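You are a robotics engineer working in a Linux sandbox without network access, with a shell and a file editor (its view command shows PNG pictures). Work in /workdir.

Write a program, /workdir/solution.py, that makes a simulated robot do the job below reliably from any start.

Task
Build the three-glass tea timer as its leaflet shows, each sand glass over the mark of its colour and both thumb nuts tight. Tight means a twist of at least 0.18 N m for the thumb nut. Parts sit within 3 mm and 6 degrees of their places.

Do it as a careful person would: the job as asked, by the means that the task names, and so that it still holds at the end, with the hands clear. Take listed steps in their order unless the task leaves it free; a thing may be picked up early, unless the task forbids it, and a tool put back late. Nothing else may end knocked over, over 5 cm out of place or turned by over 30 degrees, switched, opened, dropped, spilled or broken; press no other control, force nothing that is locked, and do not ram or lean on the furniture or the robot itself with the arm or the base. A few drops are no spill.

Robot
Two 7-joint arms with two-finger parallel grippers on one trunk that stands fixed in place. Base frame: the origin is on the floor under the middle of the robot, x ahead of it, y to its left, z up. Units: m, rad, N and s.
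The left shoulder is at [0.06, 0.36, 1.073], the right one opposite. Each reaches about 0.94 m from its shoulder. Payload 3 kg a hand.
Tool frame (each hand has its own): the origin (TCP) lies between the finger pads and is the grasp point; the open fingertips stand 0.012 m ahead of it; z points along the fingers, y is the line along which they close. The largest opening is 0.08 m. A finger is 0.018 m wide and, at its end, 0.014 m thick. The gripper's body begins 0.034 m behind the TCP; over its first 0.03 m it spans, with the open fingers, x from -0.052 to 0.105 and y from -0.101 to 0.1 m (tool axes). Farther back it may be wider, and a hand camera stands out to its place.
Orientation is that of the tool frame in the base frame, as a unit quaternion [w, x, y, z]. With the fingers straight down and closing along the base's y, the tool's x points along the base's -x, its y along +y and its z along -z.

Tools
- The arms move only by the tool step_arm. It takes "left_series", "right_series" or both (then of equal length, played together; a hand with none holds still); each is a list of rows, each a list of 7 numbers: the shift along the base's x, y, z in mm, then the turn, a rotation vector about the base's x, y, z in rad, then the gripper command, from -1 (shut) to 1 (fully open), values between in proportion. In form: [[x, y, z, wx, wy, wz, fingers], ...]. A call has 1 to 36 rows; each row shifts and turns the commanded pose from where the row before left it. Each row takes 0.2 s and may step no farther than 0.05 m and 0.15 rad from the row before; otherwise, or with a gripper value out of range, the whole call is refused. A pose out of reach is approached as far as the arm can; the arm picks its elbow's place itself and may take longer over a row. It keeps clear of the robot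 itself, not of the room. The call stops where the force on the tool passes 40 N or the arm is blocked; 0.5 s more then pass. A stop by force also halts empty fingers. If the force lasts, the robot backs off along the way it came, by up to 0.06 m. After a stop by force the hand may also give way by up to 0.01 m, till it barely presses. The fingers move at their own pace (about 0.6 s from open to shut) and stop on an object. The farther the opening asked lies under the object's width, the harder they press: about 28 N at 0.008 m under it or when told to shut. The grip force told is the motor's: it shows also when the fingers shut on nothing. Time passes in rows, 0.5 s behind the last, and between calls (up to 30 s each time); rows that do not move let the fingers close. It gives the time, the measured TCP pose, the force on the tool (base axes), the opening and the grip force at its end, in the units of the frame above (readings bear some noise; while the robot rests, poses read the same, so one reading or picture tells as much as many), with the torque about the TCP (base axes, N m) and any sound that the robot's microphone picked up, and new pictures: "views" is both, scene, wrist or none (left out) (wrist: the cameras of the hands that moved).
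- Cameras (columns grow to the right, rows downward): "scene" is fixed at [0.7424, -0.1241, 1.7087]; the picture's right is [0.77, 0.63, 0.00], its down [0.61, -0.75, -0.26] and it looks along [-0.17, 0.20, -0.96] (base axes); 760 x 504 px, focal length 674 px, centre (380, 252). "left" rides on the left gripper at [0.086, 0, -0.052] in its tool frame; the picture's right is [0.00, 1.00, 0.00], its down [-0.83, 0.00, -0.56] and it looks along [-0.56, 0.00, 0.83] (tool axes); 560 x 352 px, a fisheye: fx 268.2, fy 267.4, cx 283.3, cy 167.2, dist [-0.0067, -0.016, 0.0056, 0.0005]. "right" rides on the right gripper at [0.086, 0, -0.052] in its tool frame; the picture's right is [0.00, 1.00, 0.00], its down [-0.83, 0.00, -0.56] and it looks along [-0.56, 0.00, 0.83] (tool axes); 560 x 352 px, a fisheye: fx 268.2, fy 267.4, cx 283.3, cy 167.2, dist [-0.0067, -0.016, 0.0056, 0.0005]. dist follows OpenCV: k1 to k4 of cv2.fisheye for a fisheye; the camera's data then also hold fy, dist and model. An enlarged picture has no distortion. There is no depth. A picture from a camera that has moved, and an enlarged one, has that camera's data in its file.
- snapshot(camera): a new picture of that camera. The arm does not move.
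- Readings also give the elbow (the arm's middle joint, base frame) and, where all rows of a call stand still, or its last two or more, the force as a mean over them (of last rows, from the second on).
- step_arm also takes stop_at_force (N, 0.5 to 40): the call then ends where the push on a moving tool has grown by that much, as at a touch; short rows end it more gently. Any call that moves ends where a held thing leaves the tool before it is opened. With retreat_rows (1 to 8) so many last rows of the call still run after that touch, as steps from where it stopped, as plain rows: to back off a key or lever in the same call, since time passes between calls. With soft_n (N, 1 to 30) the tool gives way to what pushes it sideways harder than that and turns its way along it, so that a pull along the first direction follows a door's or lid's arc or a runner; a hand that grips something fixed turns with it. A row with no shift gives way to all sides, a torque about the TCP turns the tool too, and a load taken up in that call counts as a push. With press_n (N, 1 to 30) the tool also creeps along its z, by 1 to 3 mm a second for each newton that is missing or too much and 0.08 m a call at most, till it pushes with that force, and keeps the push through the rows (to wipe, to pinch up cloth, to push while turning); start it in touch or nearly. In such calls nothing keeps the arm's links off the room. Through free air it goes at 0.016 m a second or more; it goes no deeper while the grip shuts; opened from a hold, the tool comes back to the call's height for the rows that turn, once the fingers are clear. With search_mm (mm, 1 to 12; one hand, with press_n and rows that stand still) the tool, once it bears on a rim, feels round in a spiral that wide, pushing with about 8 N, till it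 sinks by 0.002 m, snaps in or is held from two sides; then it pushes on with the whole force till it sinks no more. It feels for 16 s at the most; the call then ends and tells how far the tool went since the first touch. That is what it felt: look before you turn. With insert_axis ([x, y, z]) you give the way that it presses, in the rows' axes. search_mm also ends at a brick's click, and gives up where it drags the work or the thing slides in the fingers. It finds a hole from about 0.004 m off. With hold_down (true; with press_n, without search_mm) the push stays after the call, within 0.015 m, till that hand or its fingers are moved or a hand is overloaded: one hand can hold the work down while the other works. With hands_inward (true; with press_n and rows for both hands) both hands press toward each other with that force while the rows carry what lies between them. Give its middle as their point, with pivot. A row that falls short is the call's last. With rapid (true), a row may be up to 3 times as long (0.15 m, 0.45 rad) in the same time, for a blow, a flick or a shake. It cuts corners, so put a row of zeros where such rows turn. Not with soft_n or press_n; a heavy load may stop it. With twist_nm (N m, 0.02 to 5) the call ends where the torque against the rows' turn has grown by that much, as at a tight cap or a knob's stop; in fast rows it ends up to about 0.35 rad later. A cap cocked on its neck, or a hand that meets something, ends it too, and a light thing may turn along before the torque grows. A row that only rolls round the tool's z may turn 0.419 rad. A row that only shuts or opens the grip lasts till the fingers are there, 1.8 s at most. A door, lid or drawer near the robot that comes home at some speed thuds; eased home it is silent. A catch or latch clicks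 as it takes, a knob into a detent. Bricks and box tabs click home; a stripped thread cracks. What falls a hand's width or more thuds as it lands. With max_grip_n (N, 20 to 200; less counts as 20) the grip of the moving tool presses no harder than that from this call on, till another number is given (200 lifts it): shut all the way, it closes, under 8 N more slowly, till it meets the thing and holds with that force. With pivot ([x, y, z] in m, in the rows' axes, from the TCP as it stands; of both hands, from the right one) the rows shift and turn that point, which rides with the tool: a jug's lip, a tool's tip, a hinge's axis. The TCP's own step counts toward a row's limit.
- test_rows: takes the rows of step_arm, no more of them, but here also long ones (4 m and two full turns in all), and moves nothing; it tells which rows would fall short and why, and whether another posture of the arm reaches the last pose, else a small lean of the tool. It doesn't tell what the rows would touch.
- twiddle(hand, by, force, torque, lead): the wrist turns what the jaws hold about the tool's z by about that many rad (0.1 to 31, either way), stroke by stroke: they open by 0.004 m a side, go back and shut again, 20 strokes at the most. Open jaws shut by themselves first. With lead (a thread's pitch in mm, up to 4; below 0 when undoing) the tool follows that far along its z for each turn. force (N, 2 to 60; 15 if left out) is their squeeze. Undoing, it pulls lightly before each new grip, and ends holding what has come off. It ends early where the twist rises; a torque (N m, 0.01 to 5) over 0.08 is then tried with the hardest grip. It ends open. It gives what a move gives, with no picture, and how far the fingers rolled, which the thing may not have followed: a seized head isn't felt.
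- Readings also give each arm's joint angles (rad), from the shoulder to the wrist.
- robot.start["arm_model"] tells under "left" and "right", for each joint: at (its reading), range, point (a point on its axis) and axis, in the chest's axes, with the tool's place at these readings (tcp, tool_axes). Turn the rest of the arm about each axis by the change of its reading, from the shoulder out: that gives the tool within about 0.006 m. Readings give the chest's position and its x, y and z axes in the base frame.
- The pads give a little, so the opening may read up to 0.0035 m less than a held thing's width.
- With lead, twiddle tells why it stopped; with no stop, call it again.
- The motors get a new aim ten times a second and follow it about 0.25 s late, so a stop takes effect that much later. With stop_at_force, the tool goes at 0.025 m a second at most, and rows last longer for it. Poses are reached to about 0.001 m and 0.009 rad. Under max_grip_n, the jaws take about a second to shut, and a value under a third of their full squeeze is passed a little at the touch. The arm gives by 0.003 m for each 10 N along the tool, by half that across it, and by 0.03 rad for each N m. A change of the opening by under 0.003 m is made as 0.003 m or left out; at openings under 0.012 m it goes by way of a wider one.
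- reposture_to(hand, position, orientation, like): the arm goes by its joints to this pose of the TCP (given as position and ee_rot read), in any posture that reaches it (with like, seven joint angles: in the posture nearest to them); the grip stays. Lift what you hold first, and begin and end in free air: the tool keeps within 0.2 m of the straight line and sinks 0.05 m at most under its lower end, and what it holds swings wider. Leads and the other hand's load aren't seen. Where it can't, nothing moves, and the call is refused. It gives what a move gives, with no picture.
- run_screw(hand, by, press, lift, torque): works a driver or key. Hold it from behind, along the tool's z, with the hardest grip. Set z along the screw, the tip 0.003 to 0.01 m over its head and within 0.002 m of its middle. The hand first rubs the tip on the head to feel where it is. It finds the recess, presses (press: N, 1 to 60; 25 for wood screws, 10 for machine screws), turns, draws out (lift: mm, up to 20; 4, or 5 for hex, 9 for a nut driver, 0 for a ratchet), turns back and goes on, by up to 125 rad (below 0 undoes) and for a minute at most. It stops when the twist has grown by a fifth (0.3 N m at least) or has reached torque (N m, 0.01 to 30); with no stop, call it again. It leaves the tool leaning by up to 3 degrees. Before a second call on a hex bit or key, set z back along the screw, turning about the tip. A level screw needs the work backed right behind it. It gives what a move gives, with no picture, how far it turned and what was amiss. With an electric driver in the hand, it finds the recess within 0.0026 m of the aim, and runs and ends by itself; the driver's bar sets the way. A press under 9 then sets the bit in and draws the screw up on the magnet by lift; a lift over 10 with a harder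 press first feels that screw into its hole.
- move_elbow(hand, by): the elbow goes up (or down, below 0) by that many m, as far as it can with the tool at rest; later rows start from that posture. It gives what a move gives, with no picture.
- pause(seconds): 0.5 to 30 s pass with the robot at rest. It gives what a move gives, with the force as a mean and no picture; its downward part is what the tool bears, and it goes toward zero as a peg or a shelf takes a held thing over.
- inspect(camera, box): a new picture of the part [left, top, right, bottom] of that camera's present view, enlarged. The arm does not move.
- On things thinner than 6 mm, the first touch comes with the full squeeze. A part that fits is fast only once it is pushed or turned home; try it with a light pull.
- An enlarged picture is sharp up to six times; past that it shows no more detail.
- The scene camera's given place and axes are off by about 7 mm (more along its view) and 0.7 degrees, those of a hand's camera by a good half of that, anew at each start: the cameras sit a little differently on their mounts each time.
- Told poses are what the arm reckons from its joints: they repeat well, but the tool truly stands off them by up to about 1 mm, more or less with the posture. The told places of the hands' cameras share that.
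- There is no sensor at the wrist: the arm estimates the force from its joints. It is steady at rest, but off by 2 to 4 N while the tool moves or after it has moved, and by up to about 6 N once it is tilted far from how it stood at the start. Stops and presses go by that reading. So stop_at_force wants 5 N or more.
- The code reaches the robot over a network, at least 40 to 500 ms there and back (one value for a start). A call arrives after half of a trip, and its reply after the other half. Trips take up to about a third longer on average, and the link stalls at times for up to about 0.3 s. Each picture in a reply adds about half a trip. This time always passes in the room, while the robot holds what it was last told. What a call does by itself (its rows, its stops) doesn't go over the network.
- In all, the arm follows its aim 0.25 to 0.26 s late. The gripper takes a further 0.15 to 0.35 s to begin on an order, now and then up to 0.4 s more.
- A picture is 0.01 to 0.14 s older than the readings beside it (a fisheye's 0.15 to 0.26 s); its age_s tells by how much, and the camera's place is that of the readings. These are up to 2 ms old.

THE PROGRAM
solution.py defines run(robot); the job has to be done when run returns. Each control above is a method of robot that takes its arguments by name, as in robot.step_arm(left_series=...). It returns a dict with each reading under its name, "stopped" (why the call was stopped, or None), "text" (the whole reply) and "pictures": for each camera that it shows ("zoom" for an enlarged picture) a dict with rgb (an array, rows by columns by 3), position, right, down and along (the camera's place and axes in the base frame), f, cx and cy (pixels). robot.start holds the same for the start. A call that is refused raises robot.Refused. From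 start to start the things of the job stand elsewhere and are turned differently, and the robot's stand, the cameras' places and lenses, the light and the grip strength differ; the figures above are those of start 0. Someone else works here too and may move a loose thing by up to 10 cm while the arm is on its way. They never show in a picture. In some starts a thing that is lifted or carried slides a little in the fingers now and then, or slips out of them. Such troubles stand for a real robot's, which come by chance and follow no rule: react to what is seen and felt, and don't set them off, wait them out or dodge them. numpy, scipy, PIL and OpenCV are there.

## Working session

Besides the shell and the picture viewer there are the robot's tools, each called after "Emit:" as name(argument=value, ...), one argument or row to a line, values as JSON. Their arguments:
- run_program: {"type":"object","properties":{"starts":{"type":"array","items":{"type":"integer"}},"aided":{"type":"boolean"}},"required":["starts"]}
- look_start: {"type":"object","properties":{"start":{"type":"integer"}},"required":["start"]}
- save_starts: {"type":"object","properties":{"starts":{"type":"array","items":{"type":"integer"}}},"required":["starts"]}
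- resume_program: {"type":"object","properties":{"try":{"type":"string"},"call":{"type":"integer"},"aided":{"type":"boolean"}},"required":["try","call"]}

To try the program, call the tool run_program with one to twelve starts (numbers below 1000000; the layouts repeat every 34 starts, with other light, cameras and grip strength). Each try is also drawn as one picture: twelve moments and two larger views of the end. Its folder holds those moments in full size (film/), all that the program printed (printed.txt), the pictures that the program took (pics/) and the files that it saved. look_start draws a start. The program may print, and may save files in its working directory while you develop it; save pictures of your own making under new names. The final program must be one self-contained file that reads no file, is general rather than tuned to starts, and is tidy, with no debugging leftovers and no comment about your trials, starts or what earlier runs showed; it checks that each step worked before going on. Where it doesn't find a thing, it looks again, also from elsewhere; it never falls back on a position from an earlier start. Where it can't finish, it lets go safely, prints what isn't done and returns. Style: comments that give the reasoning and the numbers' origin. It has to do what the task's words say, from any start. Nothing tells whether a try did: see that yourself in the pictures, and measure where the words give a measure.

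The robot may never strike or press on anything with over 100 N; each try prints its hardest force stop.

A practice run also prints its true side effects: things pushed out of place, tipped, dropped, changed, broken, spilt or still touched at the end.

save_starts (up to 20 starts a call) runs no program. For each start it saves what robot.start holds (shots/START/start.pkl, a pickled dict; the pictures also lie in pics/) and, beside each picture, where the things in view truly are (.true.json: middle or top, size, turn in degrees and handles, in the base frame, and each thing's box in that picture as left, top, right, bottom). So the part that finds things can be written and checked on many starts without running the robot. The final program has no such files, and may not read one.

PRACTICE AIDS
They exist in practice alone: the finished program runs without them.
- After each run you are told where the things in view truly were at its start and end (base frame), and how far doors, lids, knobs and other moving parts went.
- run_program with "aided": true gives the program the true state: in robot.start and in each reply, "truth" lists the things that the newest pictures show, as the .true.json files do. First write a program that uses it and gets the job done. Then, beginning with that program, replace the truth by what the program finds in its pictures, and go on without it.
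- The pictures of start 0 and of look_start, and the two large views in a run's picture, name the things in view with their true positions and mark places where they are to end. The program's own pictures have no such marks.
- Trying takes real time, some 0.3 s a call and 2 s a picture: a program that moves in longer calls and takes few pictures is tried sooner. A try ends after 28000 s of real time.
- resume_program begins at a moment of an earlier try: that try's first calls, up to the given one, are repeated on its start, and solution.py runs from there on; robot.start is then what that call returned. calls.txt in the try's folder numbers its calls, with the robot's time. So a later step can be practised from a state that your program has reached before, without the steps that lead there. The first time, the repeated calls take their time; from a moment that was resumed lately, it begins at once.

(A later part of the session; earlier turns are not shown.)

```bash
cd /workdir; for s in 15 4 30; do echo == $s; grep -E "\] press|\] stroke (30|[0-9]+ P0 T .* slack 0.0000)|passed its" runs/026_start$s/log.txt | head -44 | sed -E 's/ nz [0-9.]+//; s/Fh \[[^]]*\]//; s/slack 0.0000//; s/\(.* hand\): the force on the tool//' | cut -c1-110 | awk '/\] press/{printf "%s %s %s %s %s %s %s %s | ",$3,$4,$5,$6,$7,$8,$9,$10; next}{print}'; done
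```

```text
== 15
[844 #411] stroke 36 P0 T 0.080  z 0.8643 rel 58.0 byaw 79.0  g 20.8 
[861 #422] stroke 30 P0 T 0.016  z 0.8627 rel 35.0 byaw 78.0  g 20.8 
[877 #433] stroke 30 P0 T 0.099  z 0.8636 rel 21.0 byaw 78.0  g 20.9 
[892 #444] stroke 30 P0 T 0.099  z 0.8633 rel 18.0 byaw 77.0  g 21.1 
[909 #455] stroke 30 P0 T 0.043  z 0.8629 rel 16.0 byaw 77.0  g 21.1 
[922 #464] stroke 30 P0 T 0.093  z 0.8636 rel 8.0 byaw 77.0  g 21.1 
press 12 z 0.8641 F [-3.8, -3.5, 11.9] | [942 #478] stroke 30 P12 T 0.127  z 0.8635 rel -1.0 byaw 76.0  g 20.8 
press 12 z 0.8634 F [-2.8, -1.1, 12.0] | [968 #496] stroke 30 P12 T 0.121  z 0.8636 rel -6.0 byaw 75.0  g 21.0 
[988 #510]    stop right [0.5855, 0.0316, 0.8635] [-0.9, 1.2, 0.2] stopped in row 3  passed its limit 
press 15 z 0.8635 F [-0.3, 1.6, 0.2] | [994 #513] stroke 30 P15 T 0.080  z 0.8634 rel -7.0 byaw 75.0  g 20.8 
press 15 z 0.8635 F [-6.0, -4.7, 14.6] | [1014 #526] stroke 30 P15 T 0.055  z 0.8636 rel -8.0 byaw 75.0  g 21.2 
press 15 z 0.8633 F [-6.2, -4.2, 15.3] | [1042 #542] stroke 30 P15 T 0.081  z 0.8659 rel -10.0 byaw 75.0  g 21.1 
press 15 z 0.8638 F [-3.7, -0.8, 16.0] | [1065 #558] stroke 30 P15 T 0.007  z 0.8635 rel -9.0 byaw 74.0  g 20.6 
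press 15 z 0.8638 F [-4.5, -3.8, 15.2] | [1089 #574] stroke 30 P15 T 0.004  z 0.8634 rel -10.0 byaw 74.0  g 21.5 
press 15 z 0.8598 F [-4.4, -0.2, 13.3] | [1115 #592] stroke 30 P15 T 0.000  z 0.8597 rel -10.0 byaw 74.0  g 20.9 
press 15 z 0.8634 F [-3.1, -0.7, 14.1] | [1136 #605] stroke 30 P15 T 0.109  z 0.8636 rel -10.0 byaw 73.0  g 20.9 
[1203 #635] stroke 30 P0 T 0.068  z 0.8635 rel -11.0 byaw 69.0  g 20.8 
[1219 #646] stroke 30 P0 T 0.074  z 0.8625 rel -12.0 byaw 69.0  g 21.2 
[1235 #657] stroke 30 P0 T 0.163  z 0.8635 rel -13.0 byaw 69.0  g 21.2 
[1248 #666] stroke 30 P0 T 0.138  z 0.8625 rel -13.0 byaw 68.0  g 20.7 
[1264 #677] stroke 30 P0 T 0.187  z 0.8635 rel -14.0 byaw 68.0  g 20.8 
press 12 z 0.8635 F [-2.4, -1.8, 10.5] | [1284 #691] stroke 30 P12 T 0.137  z 0.8634 rel -15.0 byaw 68.0  g 21.5 
press 12 z 0.8635 F [-4.8, -3.3, 13.2] | [1307 #707] stroke 30 P12 T 0.061  z 0.8635 rel -16.0 byaw 69.0  g 21.4 
press 15 z 0.8636 F [-7.8, -1.8, 17.0] | [1333 #725] stroke 30 P15 T 0.000  z 0.8629 rel -16.0 byaw 68.0  g 21.3 
press 15 z 0.8635 F [-5.6, -4.3, 14.6] | [1353 #739]    stop right [0.5765, 0.0195, 0.8636] [-2.5, 0.5, 2.0] stopped in row 6  passed its limit 
[1354 #740] stroke 30 P15 T -0.039  z 0.8636 rel -16.0 byaw 68.0  g 20.7 
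press 15 z 0.8636 F [-7.4, -4.4, 16.5] | [1376 #754] stroke 30 P15 T 0.005  z 0.8636 rel -16.0 byaw 68.0  g 21.1 
press 15 z 0.8632 F [-4.2, -0.7, 13.7] | [1395 #767] stroke 30 P15 T 0.082  z 0.8635 rel -17.0 byaw 68.0  g 21.4 
[1410 #778]    stop right [0.5743, 0.0161, 0.8635] [-1.1, 1.3, 2.2] stopped  passed its limit at 40 N (
== 4
[808 #442] stroke 141 P0 T 0.000  z 0.8642 rel -52.0 byaw 150.0  g 19.8 
[822 #453] stroke 30 P0 T 0.170  z 0.864 rel -81.0 byaw 150.0  g 20.7 
[835 #464] stroke 30 P0 T 0.103  z 0.8638 rel -91.0 byaw 150.0  g 20.3 
[848 #475] stroke 30 P0 T 0.144  z 0.8638 rel -104.0 byaw 150.0  g 19.7 
[861 #486] stroke 30 P0 T 0.153  z 0.8638 rel -113.0 byaw 151.0  g 19.7 
[874 #497] stroke 30 P0 T 0.081  z 0.8643 rel -114.0 byaw 150.0  g 19.6 
press 12 z 0.8651 F [-0.6, 2.8, 10.8] | [888 #508] stroke 30 P12 T 0.151  z 0.8635 rel -117.0 byaw 150.0  g 19.9 
press 12 z 0.8654 F [-3.8, 3.0, 11.6] | [902 #520]    stop left [0.6031, 0.0738, 0.8637] [-0.1, 0.7, 0.8] stopped in row 5  passed its limit a
[904 #521] stroke 30 P12 T 0.000  z 0.8636 rel -117.0 byaw 150.0  g 20.2 
press 15 z 0.865 F [-2.2, 2.7, 13.4] | [920 #535] stroke 30 P15 T 0.000  z 0.8602 rel -118.0 byaw 150.0  g 20.3 
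press 15 z 0.864 F [-7.1, 2.7, 17.0] | [939 #550]    stop left [0.6036, 0.073, 0.8637] [-0.8, 1.4, 0.1] stopped in row 4  passed its limit a
[940 #551] stroke 30 P15 T 0.119  z 0.8637 rel -120.0 byaw 150.0  g 19.7 
press 15 z 0.8639 F [-3.8, 4.7, 14.9] | [957 #564] stroke 30 P15 T 0.152  z 0.864 rel -124.0 byaw 150.0  g 19.9 
press 15 z 0.8635 F [-3.9, 2.1, 15.6] | [977 #580] stroke 30 P15 T 0.030  z 0.8637 rel -124.0 byaw 149.0  g 19.6 
press 15 z 0.8638 F [-1.0, 3.5, 14.7] | [999 #598] stroke 30 P15 T 0.114  z 0.8635 rel -123.0 byaw 147.0  g 19.8 
press 15 z 0.8638 F [-2.4, 4.7, 13.0] | [1016 #611] stroke 30 P15 T 0.107  z 0.8637 rel -125.0 byaw 145.0  g 20.5 
press 15 z 0.8653 F [-4.8, 3.2, 16.5] | [1033 #625] stroke 30 P15 T 0.181  z 0.8632 rel -125.0 byaw 143.0  g 19.5 
[1092 #655] stroke 30 P0 T 0.137  z 0.8636 rel -125.0 byaw 139.0  g 20.2 
[1106 #666] stroke 30 P0 T 0.182  z 0.8638 rel -127.0 byaw 140.0  g 20.2 
[1119 #677] stroke 30 P0 T 0.123  z 0.8637 rel -128.0 byaw 140.0  g 20.1 
[1132 #688] stroke 30 P0 T 0.106  z 0.8632 rel -129.0 byaw 141.0  g 20.4 
[1145 #699] stroke 30 P0 T 0.111  z 0.8638 rel -130.0 byaw 141.0  g 20.0 
press 12 z 0.8654 F [-4.5, 3.6, 11.9] | [1162 #712]    stop left [0.59, 0.0729, 0.8638] [0.9, 1.7, -0.8] stopped in row 3  passed its limit a
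[1163 #713] stroke 30 P12 T 0.022  z 0.8638 rel -130.0 byaw 141.0  g 19.8 
press 12 z 0.8651 F [-3.8, 3.8, 12.1] | [1180 #727] stroke 30 P12 T 0.110  z 0.8627 rel -130.0 byaw 143.0  g 20.4 
press 15 z 0.8659 F [-5.7, 2.8, 16.7] | [1194 #738] stroke 30 P15 T -0.008  z 0.8607 rel -130.0 byaw 143.0  g 20.2 
press 15 z 0.8659 F [-5.2, 4.4, 16.8] | [1212 #752] stroke 30 P15 T 0.003  z 0.8636 rel -130.0 byaw 143.0  g 19.7 
press 15 z 0.8658 F [-5.7, 3.2, 17.7] | [1229 #766] stroke 30 P15 T -0.030  z 0.8636 rel -130.0 byaw 143.0  g 19.9 
press 15 z 0.8657 F [-7.1, 3.6, 16.1] | [1244 #778] stroke 30 P15 T 0.064  z 0.8603 rel -130.0 byaw 143.0  g 20.0 
== 30
[802 #410] stroke 126 P0 T 0.049  z 0.8642 rel -120.0 byaw 97.0  g 20.0 
[817 #421] stroke 30 P0 T 0.133  z 0.8642 rel -149.0 byaw 95.0  g 19.9 
[832 #432] stroke 30 P0 T 0.101  z 0.8643 rel -157.0 byaw 95.0  g 20.2 
[846 #442] stroke 30 P0 T 0.178  z 0.864 rel -160.0 byaw 95.0  g 19.8 
[860 #453] stroke 30 P0 T 0.103  z 0.864 rel -171.0 byaw 95.0  g 20.5 
[875 #464] stroke 30 P0 T 0.140  z 0.8641 rel -177.0 byaw 95.0  g 19.9 
press 12 z 0.8642 F [-6.1, 1.0, 13.8] | [896 #480] stroke 30 P12 T 0.203  z 0.8643 rel 177.0 byaw 95.0  g 20.4 
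press 12 z 0.8654 F [-5.0, 0.0, 10.3] | [916 #494] stroke 30 P12 T 0.279  z 0.8637 rel 174.0 byaw 95.0  g 19.7 
press 15 z 0.8642 F [-6.4, 1.4, 14.5] | [938 #510] stroke 30 P15 T 0.218  z 0.864 rel 170.0 byaw 95.0  g 19.8 
press 15 z 0.8602 F [-3.6, 1.5, 16.9] | [963 #528] stroke 30 P15 T 0.237  z 0.8599 rel 171.0 byaw 94.0  g 20.0 
[1231 #664] stroke 36 P0 T 0.000  z 0.8649 rel 60.0 byaw -57.0  g 19.9 
[1246 #675] stroke 30 P0 T 0.146  z 0.8635 rel 35.0 byaw -58.0  g 20.1 
[1261 #686] stroke 30 P0 T 0.160  z 0.8641 rel 25.0 byaw -58.0  g 19.8 
[1272 #694] stroke 30 P0 T 0.064  z 0.8648 rel 20.0 byaw -58.0  g 19.6 
[1287 #705] stroke 30 P0 T 0.158  z 0.8653 rel 17.0 byaw -58.0  g 20.0 
[1302 #716] stroke 30 P0 T 0.183  z 0.8653 rel 16.0 byaw -58.0  g 20.3 
press 12 z 0.8655 F [-2.3, -0.5, 9.7] | [1321 #730] stroke 30 P12 T 0.212  z 0.8641 rel 15.0 byaw -58.0  g 19.9 
press 12 z 0.8665 F [-5.9, 0.4, 11.5] | [1337 #742] stroke 30 P12 T 0.193  z 0.8641 rel 14.0 byaw -58.0  g 19.8 
press 15 z 0.8658 F [-5.1, -0.5, 14.5] | [1357 #756] stroke 30 P15 T 0.197  z 0.8639 rel 7.0 byaw -58.0  g 19.8 
press 15 z 0.864 F [-3.9, -0.1, 15.9] | [1379 #772] stroke 30 P15 T 0.166  z 0.8643 rel -3.0 byaw -59.0  g 19.7 
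press 15 z 0.864 F [-3.3, 0.2, 16.3] | [1401 #788] stroke 30 P15 T 0.283  z 0.864 rel -8.0 byaw -59.0  g 20.4 
press 15 z 0.8639 F [-4.9, -0.1, 17.5] | [1425 #806] stroke 30 P15 T 0.022  z 0.8612 rel -8.0 byaw -59.0  g 20.5 
press 15 z 0.8642 F [-3.0, 0.4, 14.1] | [1445 #820] stroke 30 P15 T 0.299  z 0.8641 rel -9.0 byaw -59.0  g 19.9 
```

```bash
cd /workdir; grep -l leant runs/026_start*/log.txt; for f in runs/026_start*; do echo $f $(grep -c elbow $f/log.txt); done; sed -n '/^\[36[0-9] /,/^\[52[0-9] /p' runs/026_start32/log.txt | grep -v "fit[0-9]\|settle" | cut -c1-220 | head -50
```

```text
runs/026_start32/log.txt
runs/026_start1 0
runs/026_start11 0
runs/026_start15 0
runs/026_start19 1
runs/026_start20 0
runs/026_start24 0
runs/026_start29 0
runs/026_start3 0
runs/026_start30 0
runs/026_start32 18
runs/026_start4 0
runs/026_start9 0
[360 #221] lower 0.0090 missing 0.0000 at [0.6368, 0.0653, 0.8563] F [1.7, -1.2, 2.6] 
[362 #222]    stop left [0.6371, 0.0652, 0.8445] [0.4, 1.7, 2.4] stopped in row 4 (left hand): the force on the tool changed by as much
[364 #224]    stop left [0.6371, 0.0649, 0.8445] [0.1, -0.4, 1.7] stopped in row 2 (left hand): the force on the tool changed by as much
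[364 #224] lower 0.0150 missing 0.0032 at [0.6371, 0.0649, 0.8445] F [0.1, -0.4, 1.7] 
[369 #228] > pick left nut [0.7438 0.1958 0.7383] lean 0 -> Seat(kind='nut', x=0.064, colour='') tilt 0>0 yaw -45>61 cost 0.3
[373 #229]    elbow left [0.3669, 0.4341, 1.1578] [0.7447, 0.1963, 0.7947] -53 0
[378 #233] lower 0.0500 missing 0.0000 at [0.7446, 0.1946, 0.7459] F [2.5, -0.1, 2.5] 
[385 #239] pick (0.026, 36.1) 
[385 #239] > fit_in 
[395 #244] lower 0.0110 missing 0.0000 at [0.6737, 0.0149, 0.8754] F [-0.3, -1.4, -0.4] 
[397 #245]    text left hand out of reach, approached as far as the arm can: row 1 (row 1: joint 1, 7 at its end (1 is at the shoulder); short by 0.003 m and 0.017 rad)
[401 #249]    stop left [0.674, 0.0139, 0.8687] [2.4, 0.2, 3.1] stopped in row 5 (left hand): the force on the tool changed by as much
[404 #251]    stop left [0.6741, 0.0138, 0.8687] [1.3, 0.1, 4.1] stopped in row 4 (left hand): the force on the tool changed by as much
[404 #251] lower 0.0110 missing 0.0038 at [0.6741, 0.0138, 0.8687] F [1.3, 0.1, 4.1] 
[422 #261] check_nut 0.0054 rel -4.0 nz 0.8610 byaw -52.0 
[422 #261] start_nut (True, [0.6749, 0.0135, 0.9187], 270, 'rel -4.0 nz 0.8610 byaw -52.0') 
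[422 #261] > pick left nut [0.6888 0.2084 0.7383] lean 0 -> Seat(kind='nut', x=-0.064, colour='') tilt 0>0 yaw 60>65 cost 0.4
[431 #262]    elbow left [0.336, 0.494, 1.184] [0.6891, 0.2066, 0.8418] -209 0
[438 #267] lower 0.0500 missing 0.0000 at [0.6899, 0.2106, 0.7461] F [0.4, 0.3, 2.1] 
[445 #273] pick (0.026, 35.6) 
[445 #273] > fit_in 
[453 #278] lower 0.0110 missing 0.0000 at [0.5962, 0.1117, 0.873] F [2.2, -2.4, -1.0] 
[459 #283]    stop left [0.5968, 0.1124, 0.868] [0.9, -1.5, -0.1] stopped in row 5 (left hand): the force on the tool changed by as much
[461 #285]    stop left [0.5972, 0.1129, 0.8683] [0.4, -0.6, 0.7] stopped in row 4 (left hand): the force on the tool changed by as much
[461 #285] lower 0.0110 missing 0.0057 at [0.5972, 0.1129, 0.8683] F [0.4, -0.6, 0.7] 
[468 #287]    elbow left [0.3349, 0.4931, 1.1899] [0.5966, 0.1125, 0.8677] 65 0
[477 #295] check_nut 0.0055 rel 27.0 nz 0.8610 byaw -52.0 
[477 #295] start_nut (True, [0.5961, 0.1122, 0.918], 225, 'rel 27.0 nz 0.8610 byaw -52.0') 
[477 #295] > tighten [Seat(kind='nut', x=-0.064, colour=''), Seat(kind='nut', x=0.064, colour='')]
[483 #297]    stop left [0.5698, 0.1838, 1.2669] [0.6, -0.2, -1.1] stopped (left hand): the arm was blocked; the commanded pose is now th
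[483 #297]    reposture left [0.5698, 0.1838, 1.2669] [1.862, -0.648, -1.119, 1.766, -0.606, 1.499, -1.412] [0.1769, 0.494, 1.3471]
[483 #297]    elbow left [0.1769, 0.494, 1.3471] [0.5698, 0.1838, 1.2669] -160 0
[483 #297]    text the left forearm leant on something, up to 65 N
[485 #298]    stop left [0.5314, 0.2124, 1.2576] [-0.8, -2.1, 1.4] stopped in row 3 (left hand): the arm was blocked (forearm on somethin
[485 #298]    text the left forearm leant on something, up to 87 N
[489 #301]    reposture right [0.5601, -0.2195, 1.1505] [0.183, -0.131, 0.086, 2.014, 0.012, 1.258, 0.262] [0.0981, -0.346, 1.3971]
[496 #303] lower 0.0500 missing 0.0000 at [0.6472, -0.0191, 0.8527] F [3.0, -0.4, -0.9] 
[497 #304]    elbow left [0.1691, 0.497, 1.3491] [0.5614, 0.2204, 1.1487] -125 0
[497 #304]    text the left forearm leant on something, up to 16 N
[504 #305]    text the left forearm leant on something, up to 24 N
[505 #307] check_nut 0.0055 rel 27.0 nz 0.8610 byaw -52.0 
[508 #309] lower 0.0335 missing 0.0000 at [0.5973, 0.1152, 0.8682] F [1.3, -1.4, 1.2] 
[508 #309] > screw_home ('left cost 0.4 first [0.5957 0.1124 0.8641] 65 stroke 225 stop [ 0.6472 -0.0177  0.8524] -52 -60', -0.064)
[521 #319]    elbow left [0.3311, 0.4871, 1.2048] [0.5954, 0.1143, 0.8691] 65 0
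```

```bash
cd /workdir; ls; ls dev; wc -l dev/*.py; cat build.sh; cat dev/a_head.py dev/b_arm.py
```

```text
__pycache__
build.sh
dev
last.sh
mont.py
old
pics
runs
shots
solution.py
start0
tab.py
tab2.py
tmp
a_head.py
b_arm.py
c_parts.py
d_bench.py
e1.py
e2.py
e3.py
e4.py
e5.py
e_see.py
f_find.py
g_plan.py
h_job.py
lib0.py
off.py
t1.py
t2.py
t3.py
truthlib.py
x1.py
x2.py
x3.py
x4.py
z_dev.py
    75 dev/a_head.py
   329 dev/b_arm.py
   185 dev/c_parts.py
   122 dev/d_bench.py
    26 dev/e1.py
    25 dev/e2.py
    50 dev/e3.py
    10 dev/e4.py
    40 dev/e5.py
   311 dev/e_see.py
   261 dev/f_find.py
   363 dev/g_plan.py
   530 dev/h_job.py
    59 dev/lib0.py
    75 dev/off.py
    75 dev/t1.py
    98 dev/t2.py
    40 dev/t3.py
     7 dev/truthlib.py
    34 dev/x1.py
    95 dev/x2.py
    52 dev/x3.py
    25 dev/x4.py
   123 dev/z_dev.py
  3010 total
#!/bin/bash
cd /workdir/dev; cat a_head.py b_arm.py c_parts.py d_bench.py e_see.py f_find.py g_plan.py h_job.py > ../solution.py
[ "$1" = final ] || cat z_dev.py >> ../solution.py
python3 -m py_compile ../solution.py && wc -l ../solution.py
"""Builds the three-glass tea timer: pillars, sand glasses, top bar, thumb nuts.

Only the hand cameras are used. A survey from above finds the parts roughly; each hand
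then calibrates its camera on the timer's base. Every part is measured closely before it
is grasped, again in the fingers just before it is fitted, and once more after it is let
go. Hand poses are picked for reach and for clearance from everything that was seen.
When anything is amiss, the table is surveyed anew, and what has fallen is stood up again.

Lengths are in m, angles in degrees unless a name says otherwise.
"""
import functools
import itertools
from dataclasses import dataclass, field, replace

import cv2
import numpy as np
from scipy.spatial import ConvexHull, cKDTree
from scipy.spatial.transform import Rotation

# ---------------------------------------------------------------------------- the kit
# Sizes measured on the parts in enlarged pictures. Heights count from a part's underside.
BASE_SIZE, BAR_SIZE, WOOD_CHAMFER = (0.160, 0.054, 0.018), (0.160, 0.040, 0.010), 0.0009
ROD_X, ROD_R, ROD_TOP, THREAD_LENGTH = 0.064, 0.003, 0.126, 0.010
POCKET_X, POCKET_R, POCKET_FLOOR = 0.032, 0.014, 0.011
BAR_HOLES = [(-ROD_X, 0.0036), (-POCKET_X, 0.0065), (0.0, 0.0065), (POCKET_X, 0.0065), (ROD_X, 0.0036)]
PILLAR_R, PILLAR_H, BORE_R = 0.00745, 0.090, 0.0035
GLASS_R, GLASS_H, NUB_R = 0.012, 0.105, 0.005
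GLASS_CAPS, GLASS_SHOULDER = (0.014, 0.073), 0.096      # clear between its coloured caps; a nub stands on the shoulder
NUT_R, NUT_H, NUT_PITCH = 0.0131, 0.016, 0.001
COLLAR_R, COLLAR_H = 0.007, 0.003       # under the nut, round its blind bore
TIGHT = 0.18        # N m, as the task asks
COLOURS = ("green", "yellow", "red")
HEIGHTS = {"pillar": PILLAR_H, "glass": GLASS_H, "bar": BAR_SIZE[2], "nut": NUT_H}
BAR_TOP = BASE_SIZE[2] + PILLAR_H + BAR_SIZE[2]
# How high its holder keeps a part off the table, and the holders as blocks (x, size): a board
# with two pegs, a rack, and a plate with two ribs.
HOLDER_LIFT = {"pillar": 0.012, "glass": 0.005, "bar": 0.016, "nut": 0.0}
HOLDER_BLOCKS = {
    "pillar": [(0.0, (0.12, 0.05, 0.012)), (-0.035, (0.006, 0.006, 0.034)), (0.035, (0.006, 0.006, 0.034))],
    "glass": [(0.0, (0.18, 0.05, 0.016))],
    "bar": [(0.0, (0.11, 0.05, 0.004)), (-0.05, (0.01, 0.05, 0.016)), (0.05, (0.01, 0.05, 0.016))]}
# The leaflet's face: width, and how far back and up its top edge lies from its foot.
LEAFLET = (0.42, 0.14, 0.265)

UP = np.array([0.0, 0.0, 1.0])


class Lost(Exception):
    """Something is not where it should be, so the table has to be looked over again."""


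def up(height):
    return UP * height


def turn_z(yaw):
    c, s = np.cos(np.radians(yaw)), np.sin(np.radians(yaw))
    return np.array([[c, -s, 0.0], [s, c, 0.0], [0.0, 0.0, 1.0]])


def unit(v):
    return v / np.linalg.norm(v, axis=-1, keepdims=True)


def heading(v):
    return np.degrees(np.arctan2(v[1], v[0]))


def wrap(angle, period=360.0):
    return (angle + period / 2) % period - period / 2


def flat_distance(a, b):
    return float(np.hypot(*(np.asarray(a)[:2] - np.asarray(b)[:2])))


# ---------------------------------------------------------------------------- the arms
@dataclass(frozen=True)
class Pose:
    """A hand pose. Yaw is the way that its camera looks; tilt swings the fingers from
    straight down toward that way, about the line along which they close."""
    p: np.ndarray
    yaw: float = 0.0
    tilt: float = 0.0

    def R(self):
        c, s = np.cos(np.radians(self.tilt)), np.sin(np.radians(self.tilt))
        return turn_z(self.yaw) @ np.array([[-c, 0.0, s], [0.0, 1.0, 0.0], [-s, 0.0, -c]])

    def shifted(self, by):
        return replace(self, p=self.p + by)

    def at_height(self, z):
        return replace(self, p=np.array([self.p[0], self.p[1], z]))

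    def toward(self, other, share):
        return Pose(self.p + share * (other.p - self.p), self.yaw + share * (other.yaw - self.yaw),
                    self.tilt + share * (other.tilt - self.tilt))

    def steps_to(self, other, length, angle):
        turn = abs(other.yaw - self.yaw) + abs(other.tilt - self.tilt)
        count = int(np.ceil(max(np.linalg.norm(other.p - self.p) / length, turn / angle, 1)))
        return [self.toward(other, (i + 1) / count) for i in range(count)]


# Link lengths, from robot.start["arm_model"]: shoulder to elbow, elbow to wrist, and the
# wrist's place behind and beside the tool's axis.
UPPER_ARM, FOREARM, WRIST_BACK, WRIST_SIDE = 0.3266, 0.3928, 0.207, 0.088
FULL_STRETCH = 0.716     # 3 mm short of a straight arm
LEAST_STRETCH = 0.28     # the elbow joint's other limit
EASY_STRETCH = 0.68      # beyond this the elbow swings fast and the force reading gets poor
ELBOW_OUT = 0.06         # past the shoulder, sideways: no camera watches there, and a wall may be near
PARK = np.array([0.33, 0.38, 1.2])      # where the left hand waits; mirrored for the right
# The hand as boxes in tool axes (low corner, high corner): body, counterweight, the
# camera's slanted case in three steps, its strut. The depths come from touching the table with it.
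HAND_BOXES = np.array([
    [[-0.033, -0.103, -0.150], [0.033, 0.103, -0.034]],
    [[-0.053, -0.020, -0.090], [-0.030, 0.020, -0.048]],
    [[0.060, -0.018, -0.080], [0.074, 0.018, -0.036]],
    [[0.074, -0.018, -0.080], [0.094, 0.018, -0.048]],
    [[0.094, -0.018, -0.080], [0.106, 0.018, -0.064]],
    [[0.030, -0.012, -0.110], [0.090, 0.012, -0.050]]])
FINGERTIP, FINGER_WIDTH, FINGER_DEPTH = 0.012, 0.018, 0.017
# The shut fingertips as the camera sees them, measured in enlarged pictures: a black pad
# between grey carriers. Half widths of both, and the z of their near and far ends.
PAD_HALF, CARRIER_HALF, PAD_ENDS = 0.00835, 0.0131, (-0.0055, 0.0098)
# The camera's place and its right, down and along in tool axes, as its pictures tell them.
CAMERA_AT = np.array([0.0864, 0.0, -0.052])
CAMERA_AXES = np.array([[0.0, 1.0, 0.0], [-0.8268, 0.0, -0.5625], [-0.5625, 0.0, 0.8268]])


def finger_reach(tilt):
    """How far the fingertips' lowest corner lies under the TCP."""
    return FINGERTIP * np.cos(np.radians(tilt)) + FINGER_WIDTH / 2 * abs(np.sin(np.radians(tilt)))


def box_distance(points, low, high):
    beyond = np.maximum(np.maximum(low - points, points - high), 0)
    return np.sqrt(np.einsum("...i,...i", beyond, beyond))


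def as_balls(points, radius=0.0):
    return np.c_[points, np.full(len(points), radius)]


def segment_distance(points, a, b):
    share = np.clip((points - a) @ (b - a) / ((b - a) @ (b - a)), 0, 1)
    return np.linalg.norm(points - a - share[:, None] * (b - a), axis=1)


class Arm:
    """One arm: its moves, its readings, and a model of what it reaches and would touch."""

    def __init__(self, robot, name, readings):
        self.robot, self.name = robot, name
        self.readings = readings            # shared: each reply tells of both arms
        self.shoulder = np.add(robot.start["chest position"], robot.start["arm_model"][name]["point"][0])
        self.side = 1 if name == "left" else -1
        # The last joint turns 119 degrees one way from the arm's own direction and 209 the
        # other, mirrored between the arms; 14 are kept in hand.
        self.roll_range = sorted((105.0 * self.side, -195.0 * self.side))
        self.easy_joints = self["joint angles"]
        self.fingers = 1.0
        self.strength = 0.0                 # the force with which they shut on nothing
        self.load = None                    # the part that it holds, in tool axes
        self.waits = False                  # where it is, while the other one works
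        self.aim = Pose(np.zeros(3))
        self.camera_error = np.zeros(6)
        self.reading_error = np.zeros(3)    # pictures tell the hand's place with more digits
        self.lens = robot.start["pictures"][name]
        self.table_colour = None
        self.take_measured_as_aim()

    # ------------------------------------------------------------------------ readings
    def __getitem__(self, reading):
        return self.readings[f"{self.name}_{reading}"]

    @property
    def position(self):
        return self["position"] + self.reading_error

    @property
    def orientation(self):
        return Rotation.from_quat(np.roll(self["ee_rot"], -1)).as_matrix()

    @property
    def held(self):
        return self.load.carried_by(self.position, self.orientation)

    def holds(self, width):
        """The pads give by up to 3.5 mm, and a slipping grip reads next to no force."""
        return -0.0045 < self["width"] - width < 0.003 and self["grip_force"] > 8

    def is_at(self, pose):
        """Within a few times what a plain move is told to miss by."""
        turn = Rotation.from_matrix(pose.R @ self.orientation.T).magnitude()
        return np.linalg.norm(self.position - pose.p) < 0.005 and turn < 0.04

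    # ------------------------------------------------------------------------ moves
    def call(self, control, **arguments):
        try:
            reply = getattr(self.robot, control)(**arguments)
        except self.robot.Refused as refusal:
            raise Lost(f"the robot refused to {control} ({refusal})") from refusal
        self.readings.update(reply)
        return reply

    def take_measured_as_aim(self):
        R = self.orientation
        yaw = heading([R[1, 1], -R[0, 1]])
        self.aim = Pose(self.position, self.aim.yaw + wrap(yaw - self.aim.yaw),
                        np.degrees(np.arctan2(-R[2, 0], -R[2, 2])))
        self.aim_R = R

    def rows_through(self, poses, most):
        """The rows, and the orientation that they end in. What a row may not turn is left to the next."""
        rows, p, R = [], self.aim.p, self.aim_R
        for pose in poses:
            turn = Rotation.from_matrix(pose.R @ R.T).as_rotvec()
            turn *= min(np.radians(most) / (np.linalg.norm(turn) + 1e-9), 1)
            rows.append([float(v) for v in (*(1000 * (pose.p - p)), *turn, self.fingers)])
            p, R = pose.p, Rotation.from_rotvec(turn).as_matrix() @ R
        return rows, R

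    def move(self, *goals, step=0.04, turn=7.5, **options):
        """Go through the goals in straight lines. Gives why it stopped early, or None."""
        poses, start = [], self.aim
        for goal in goals:
            poses += start.steps_to(goal, step, turn)
            start = goal
        for first in range(0, len(poses), 36):
            part = poses[first:first + 36]
            rows, R = self.rows_through(part, max(turn, 8.5))
            reply = self.call("step_arm", **{f"{self.name}_series": rows}, **options)
            if reply["stopped"]:
                self.follow_stop([self.aim, *part], touch="row's line" in reply["stopped"])
                return reply["stopped"]
            self.aim, self.aim_R = part[-1], R
            if "out of reach" in reply["text"] and not self.is_at(self.aim):
                self.take_measured_as_aim()
                return "out of reach"
        return None

    def follow_stop(self, path, touch):
        """Rows are relative, so the aim has to follow what a stop did to it: a touch leaves it
        on the row's line, any other stop puts it where the tool is."""
        near = int(np.argmin([np.linalg.norm(pose.p - self.position) for pose in path]))
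        self.aim, self.aim_R = path[near], path[near].R
        if touch:
            along = unit(path[max(near, 1)].p - path[max(near, 1) - 1].p + up(1e-9))
            self.aim = self.aim.shifted(along * (along @ (self.position - self.aim.p)))
        else:
            self.take_measured_as_aim()

    def fly(self, goal):
        """Straight up to the goal's height, then across: for goals high above everything."""
        start = self.aim.at_height(max(goal.p[2], self.aim.p[2]))
        way = [*self.aim.steps_to(start, 0.04, 7.5), *start.steps_to(goal, 0.04, 7.5)]
        return self.move(*map(self.within_reach, way), step=0.045)

    def unwind(self, pose):
        """Go to the pose by the joints and take the posture of the start again: left to itself, the elbow drifts."""
        quaternion = np.roll(Rotation.from_matrix(pose.R).as_quat(), 1)
        try:
            self.call("reposture_to", hand=self.name, position=pose.p.tolist(), orientation=quaternion.tolist(), like=self.easy_joints)
        except Lost:
            self.fly(pose)
        self.aim = pose
        self.take_measured_as_aim()

    def settle(self, pose, point=np.zeros(3)):
        """Bring a point of the tool to its place in the pose: friction in the joints leaves
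        a plain move up to 1 mm off."""
        self.take_measured_as_aim()
        self.move(pose, step=0.01)
        for _ in range(3):
            miss = pose.p + pose.R @ point - self.position - self.orientation @ point
            if not 0.0003 < np.linalg.norm(miss) < 0.003:
                break
            self.move(self.aim.shifted(miss))

    def lower(self, depth, step=0.005):
        """Go down by so much, or to a touch. Gives how much is missing. The force reading jumps
        now and then, so a touch counts only once it comes twice at the same height."""
        goal, floor, touch = self.aim.shifted(up(-depth)), self.position[2] - depth, np.inf
        while self.move(goal, step=step, stop_at_force=6):
            if touch - self.position[2] < 0.0015:
                return max(self.position[2] - floor, 0.0)
            touch = self.position[2]
            self.move(self.aim.shifted(up(0.003)))
        return 0.0

    def ease_off(self):
        """End a downward press: the aim comes up to where the hand is."""
        if self.position[2] - self.aim.p[2] > 0.0015:
            self.move(self.aim.at_height(self.position[2]), step=0.002)

    def ask_opening(self, width):
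        """The fingers go there during the next move."""
        self.fingers = float(np.clip(width / 0.04 - 1, -1, 1))

    def set_opening(self, width):
        self.ask_opening(width)
        self.call("step_arm", **{f"{self.name}_series": [[0.0] * 6 + [self.fingers]]})

    # ------------------------------------------------------------------------ the model
    def own_yaw(self, p):
        """The yaw that looks straight out from the shoulder."""
        return heading(p - self.shoulder)

    def yaws_for(self, p, yaw, period):
        """Those of yaw + k * period that the wrist can take at p, the least roll first."""
        rolls = wrap(yaw - self.own_yaw(p), period) + period * np.arange(-360 // period, 360 // period + 1)
        return [self.own_yaw(p) + roll for roll in sorted(rolls, key=abs) if self.roll_range[0] <= roll <= self.roll_range[1]]

    def joints(self, pose):
        """Elbow and wrist for a pose, with the elbow up in the arm's upright plane."""
        axis = pose.R[:, 2]
        flange = pose.p - WRIST_BACK * axis - self.shoulder
        forearm = flange
        for _ in range(3):
            side = forearm - (forearm @ axis) * axis
            wrist = flange - WRIST_SIDE / (side @ side) ** 0.5 * side
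            span = (wrist @ wrist) ** 0.5
            ahead = np.clip((span ** 2 + UPPER_ARM ** 2 - FOREARM ** 2) / (2 * span), -UPPER_ARM, UPPER_ARM)
            rise = UP - wrist[2] * wrist / span ** 2
            elbow = ahead / span * wrist + ((UPPER_ARM ** 2 - ahead ** 2) / (rise @ rise)) ** 0.5 * rise
            forearm = wrist - elbow
        return self.shoulder + elbow, self.shoulder + wrist

    def stretch(self, pose):
        return float(np.linalg.norm(self.joints(pose)[1] - self.shoulder))

    def elbow_fits(self, pose):
        """The arm helps a roll toward the wrist's long side by swinging its elbow out, by up to 0.27 of that roll."""
        elbow, wrist = np.subtract(self.joints(pose), self.shoulder)
        swing = -self.side * 0.27 * max(self.side * (self.own_yaw(pose.p) - pose.yaw), 0)
        return self.side * Rotation.from_rotvec(np.radians(swing) * unit(wrist)).apply(elbow)[1] < ELBOW_OUT

    def wrist_fits(self, pose):
        """A tilt must not bring the hand in line with the forearm, where the wrist would whirl
        round, nor take the last joint to its end."""
        if abs(pose.tilt) < 4:
            return True
        elbow, wrist = self.joints(pose)
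        axis, left = pose.R[:, 2], unit(np.cross(UP, wrist - self.shoulder))
        bend = axis @ np.cross(left, unit(wrist - elbow)) + 0.4 * abs(axis @ left)
        across, ahead, _ = (pose.p - wrist) @ pose.R[:, [1, 0, 2]] * [-1, -1, 1]
        roll = pose.yaw - self.own_yaw(pose.p)
        roll += wrap(heading([ahead, across]) - roll)
        return bend > 0.4 and self.roll_range[0] - 5 < roll < self.roll_range[1] + 5

    def crowds_other(self, pose):
        """Whether hand or wrist come within two half hands (0.22) of the other arm where it waits, seen from above."""
        points = np.array([pose.p, pose.p - WRIST_BACK * pose.R[:, 2], self.joints(pose)[1]]) * [1, -self.side, 0]
        return segment_distance(points, self.shoulder * [1, self.side, 0], PARK * [1, 1, 0]).min() < 0.22

    def forearm(self, pose):
        """The ends of a rod, 0.09 in radius, round the forearm: at the wrist it bulges toward the other arm."""
        elbow, wrist = self.joints(pose)
        return elbow, wrist - self.side * 0.035 * unit(np.cross(wrist - elbow, pose.R[:, 2]))

    def within_reach(self, pose):
        """The pose, drawn toward the shoulder, or away from it, and righted, as far as it has to be."""
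        outward = unit((pose.p - self.shoulder) * [1, 1, 0])
        while not self.wrist_fits(pose):
            pose = replace(pose, tilt=0.9 * pose.tilt)
        while self.stretch(pose) > FULL_STRETCH:
            pose = pose.shifted(-0.003 * outward)
        while self.stretch(pose) < 0.5 and not self.elbow_fits(pose):
            pose = pose.shifted(0.005 * outward)
        return pose

    def clearance(self, pose, opening, balls):
        """Least gap between the arm and the balls (rows of x, y, z, radius). The arm picks its elbow's
        place itself, so a gap at the forearm counts for only a third."""
        height, away = balls[:, 2] - pose.p[2], np.hypot(*(balls[:, :2] - pose.p[:2]).T)
        in_question = height > (np.where(away < 0.17, -0.08, 0.2 * away - 0.02) if abs(pose.tilt) < 50 else -0.13)
        if not in_question.any():
            return np.inf
        points, radii = balls[in_question, :3], balls[in_question, 3]
        local = (points - pose.p) @ pose.R
        mirrored = np.c_[local[:, 0], np.abs(local[:, 1]), local[:, 2]]
        half = opening / 2
        behind = pose.p - pose.R[:, 2] * 0.16
        hand = [box_distance(local[None], HAND_BOXES[:, :1], HAND_BOXES[:, 1:]).min(axis=0),
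                box_distance(mirrored, [-0.009, half, -0.01], [0.009, half + 0.014, FINGERTIP]),
                box_distance(mirrored, [-0.011, half + 0.008, -0.04], [0.011, half + 0.028, -0.012]),
                segment_distance(points, behind, behind - pose.R[:, 2] * 0.1) - 0.052]
        forearm = segment_distance(points, *self.forearm(pose)) - 0.09
        return float(min((hand - radii).min(), (forearm - radii).min() / 3))

    def balls(self, pose):
        """The same shape as balls, for the other arm to keep clear of, with 12 mm to spare round the hand."""
        hand = pose.p + np.vstack([solid.surface[::3] for solid in solids_of("hand")]) @ pose.R.T
        behind = pose.p - np.outer(np.linspace(0.16, 0.26, 4), pose.R[:, 2])
        return np.vstack([as_balls(hand, 0.012), as_balls(behind, 0.06), as_balls(np.linspace(*self.forearm(pose), 9), 0.09)])

    def lowest_point(self, pose):
        """Height of the lowest corner of the hand's body, or of the wrist's underside."""
        down = pose.R[2]
        body = np.minimum(HAND_BOXES[:, 0] * down, HAND_BOXES[:, 1] * down).sum(axis=1).min()
        return pose.p[2] + min(body, -WRIST_BACK * down[2] - 0.085)
```

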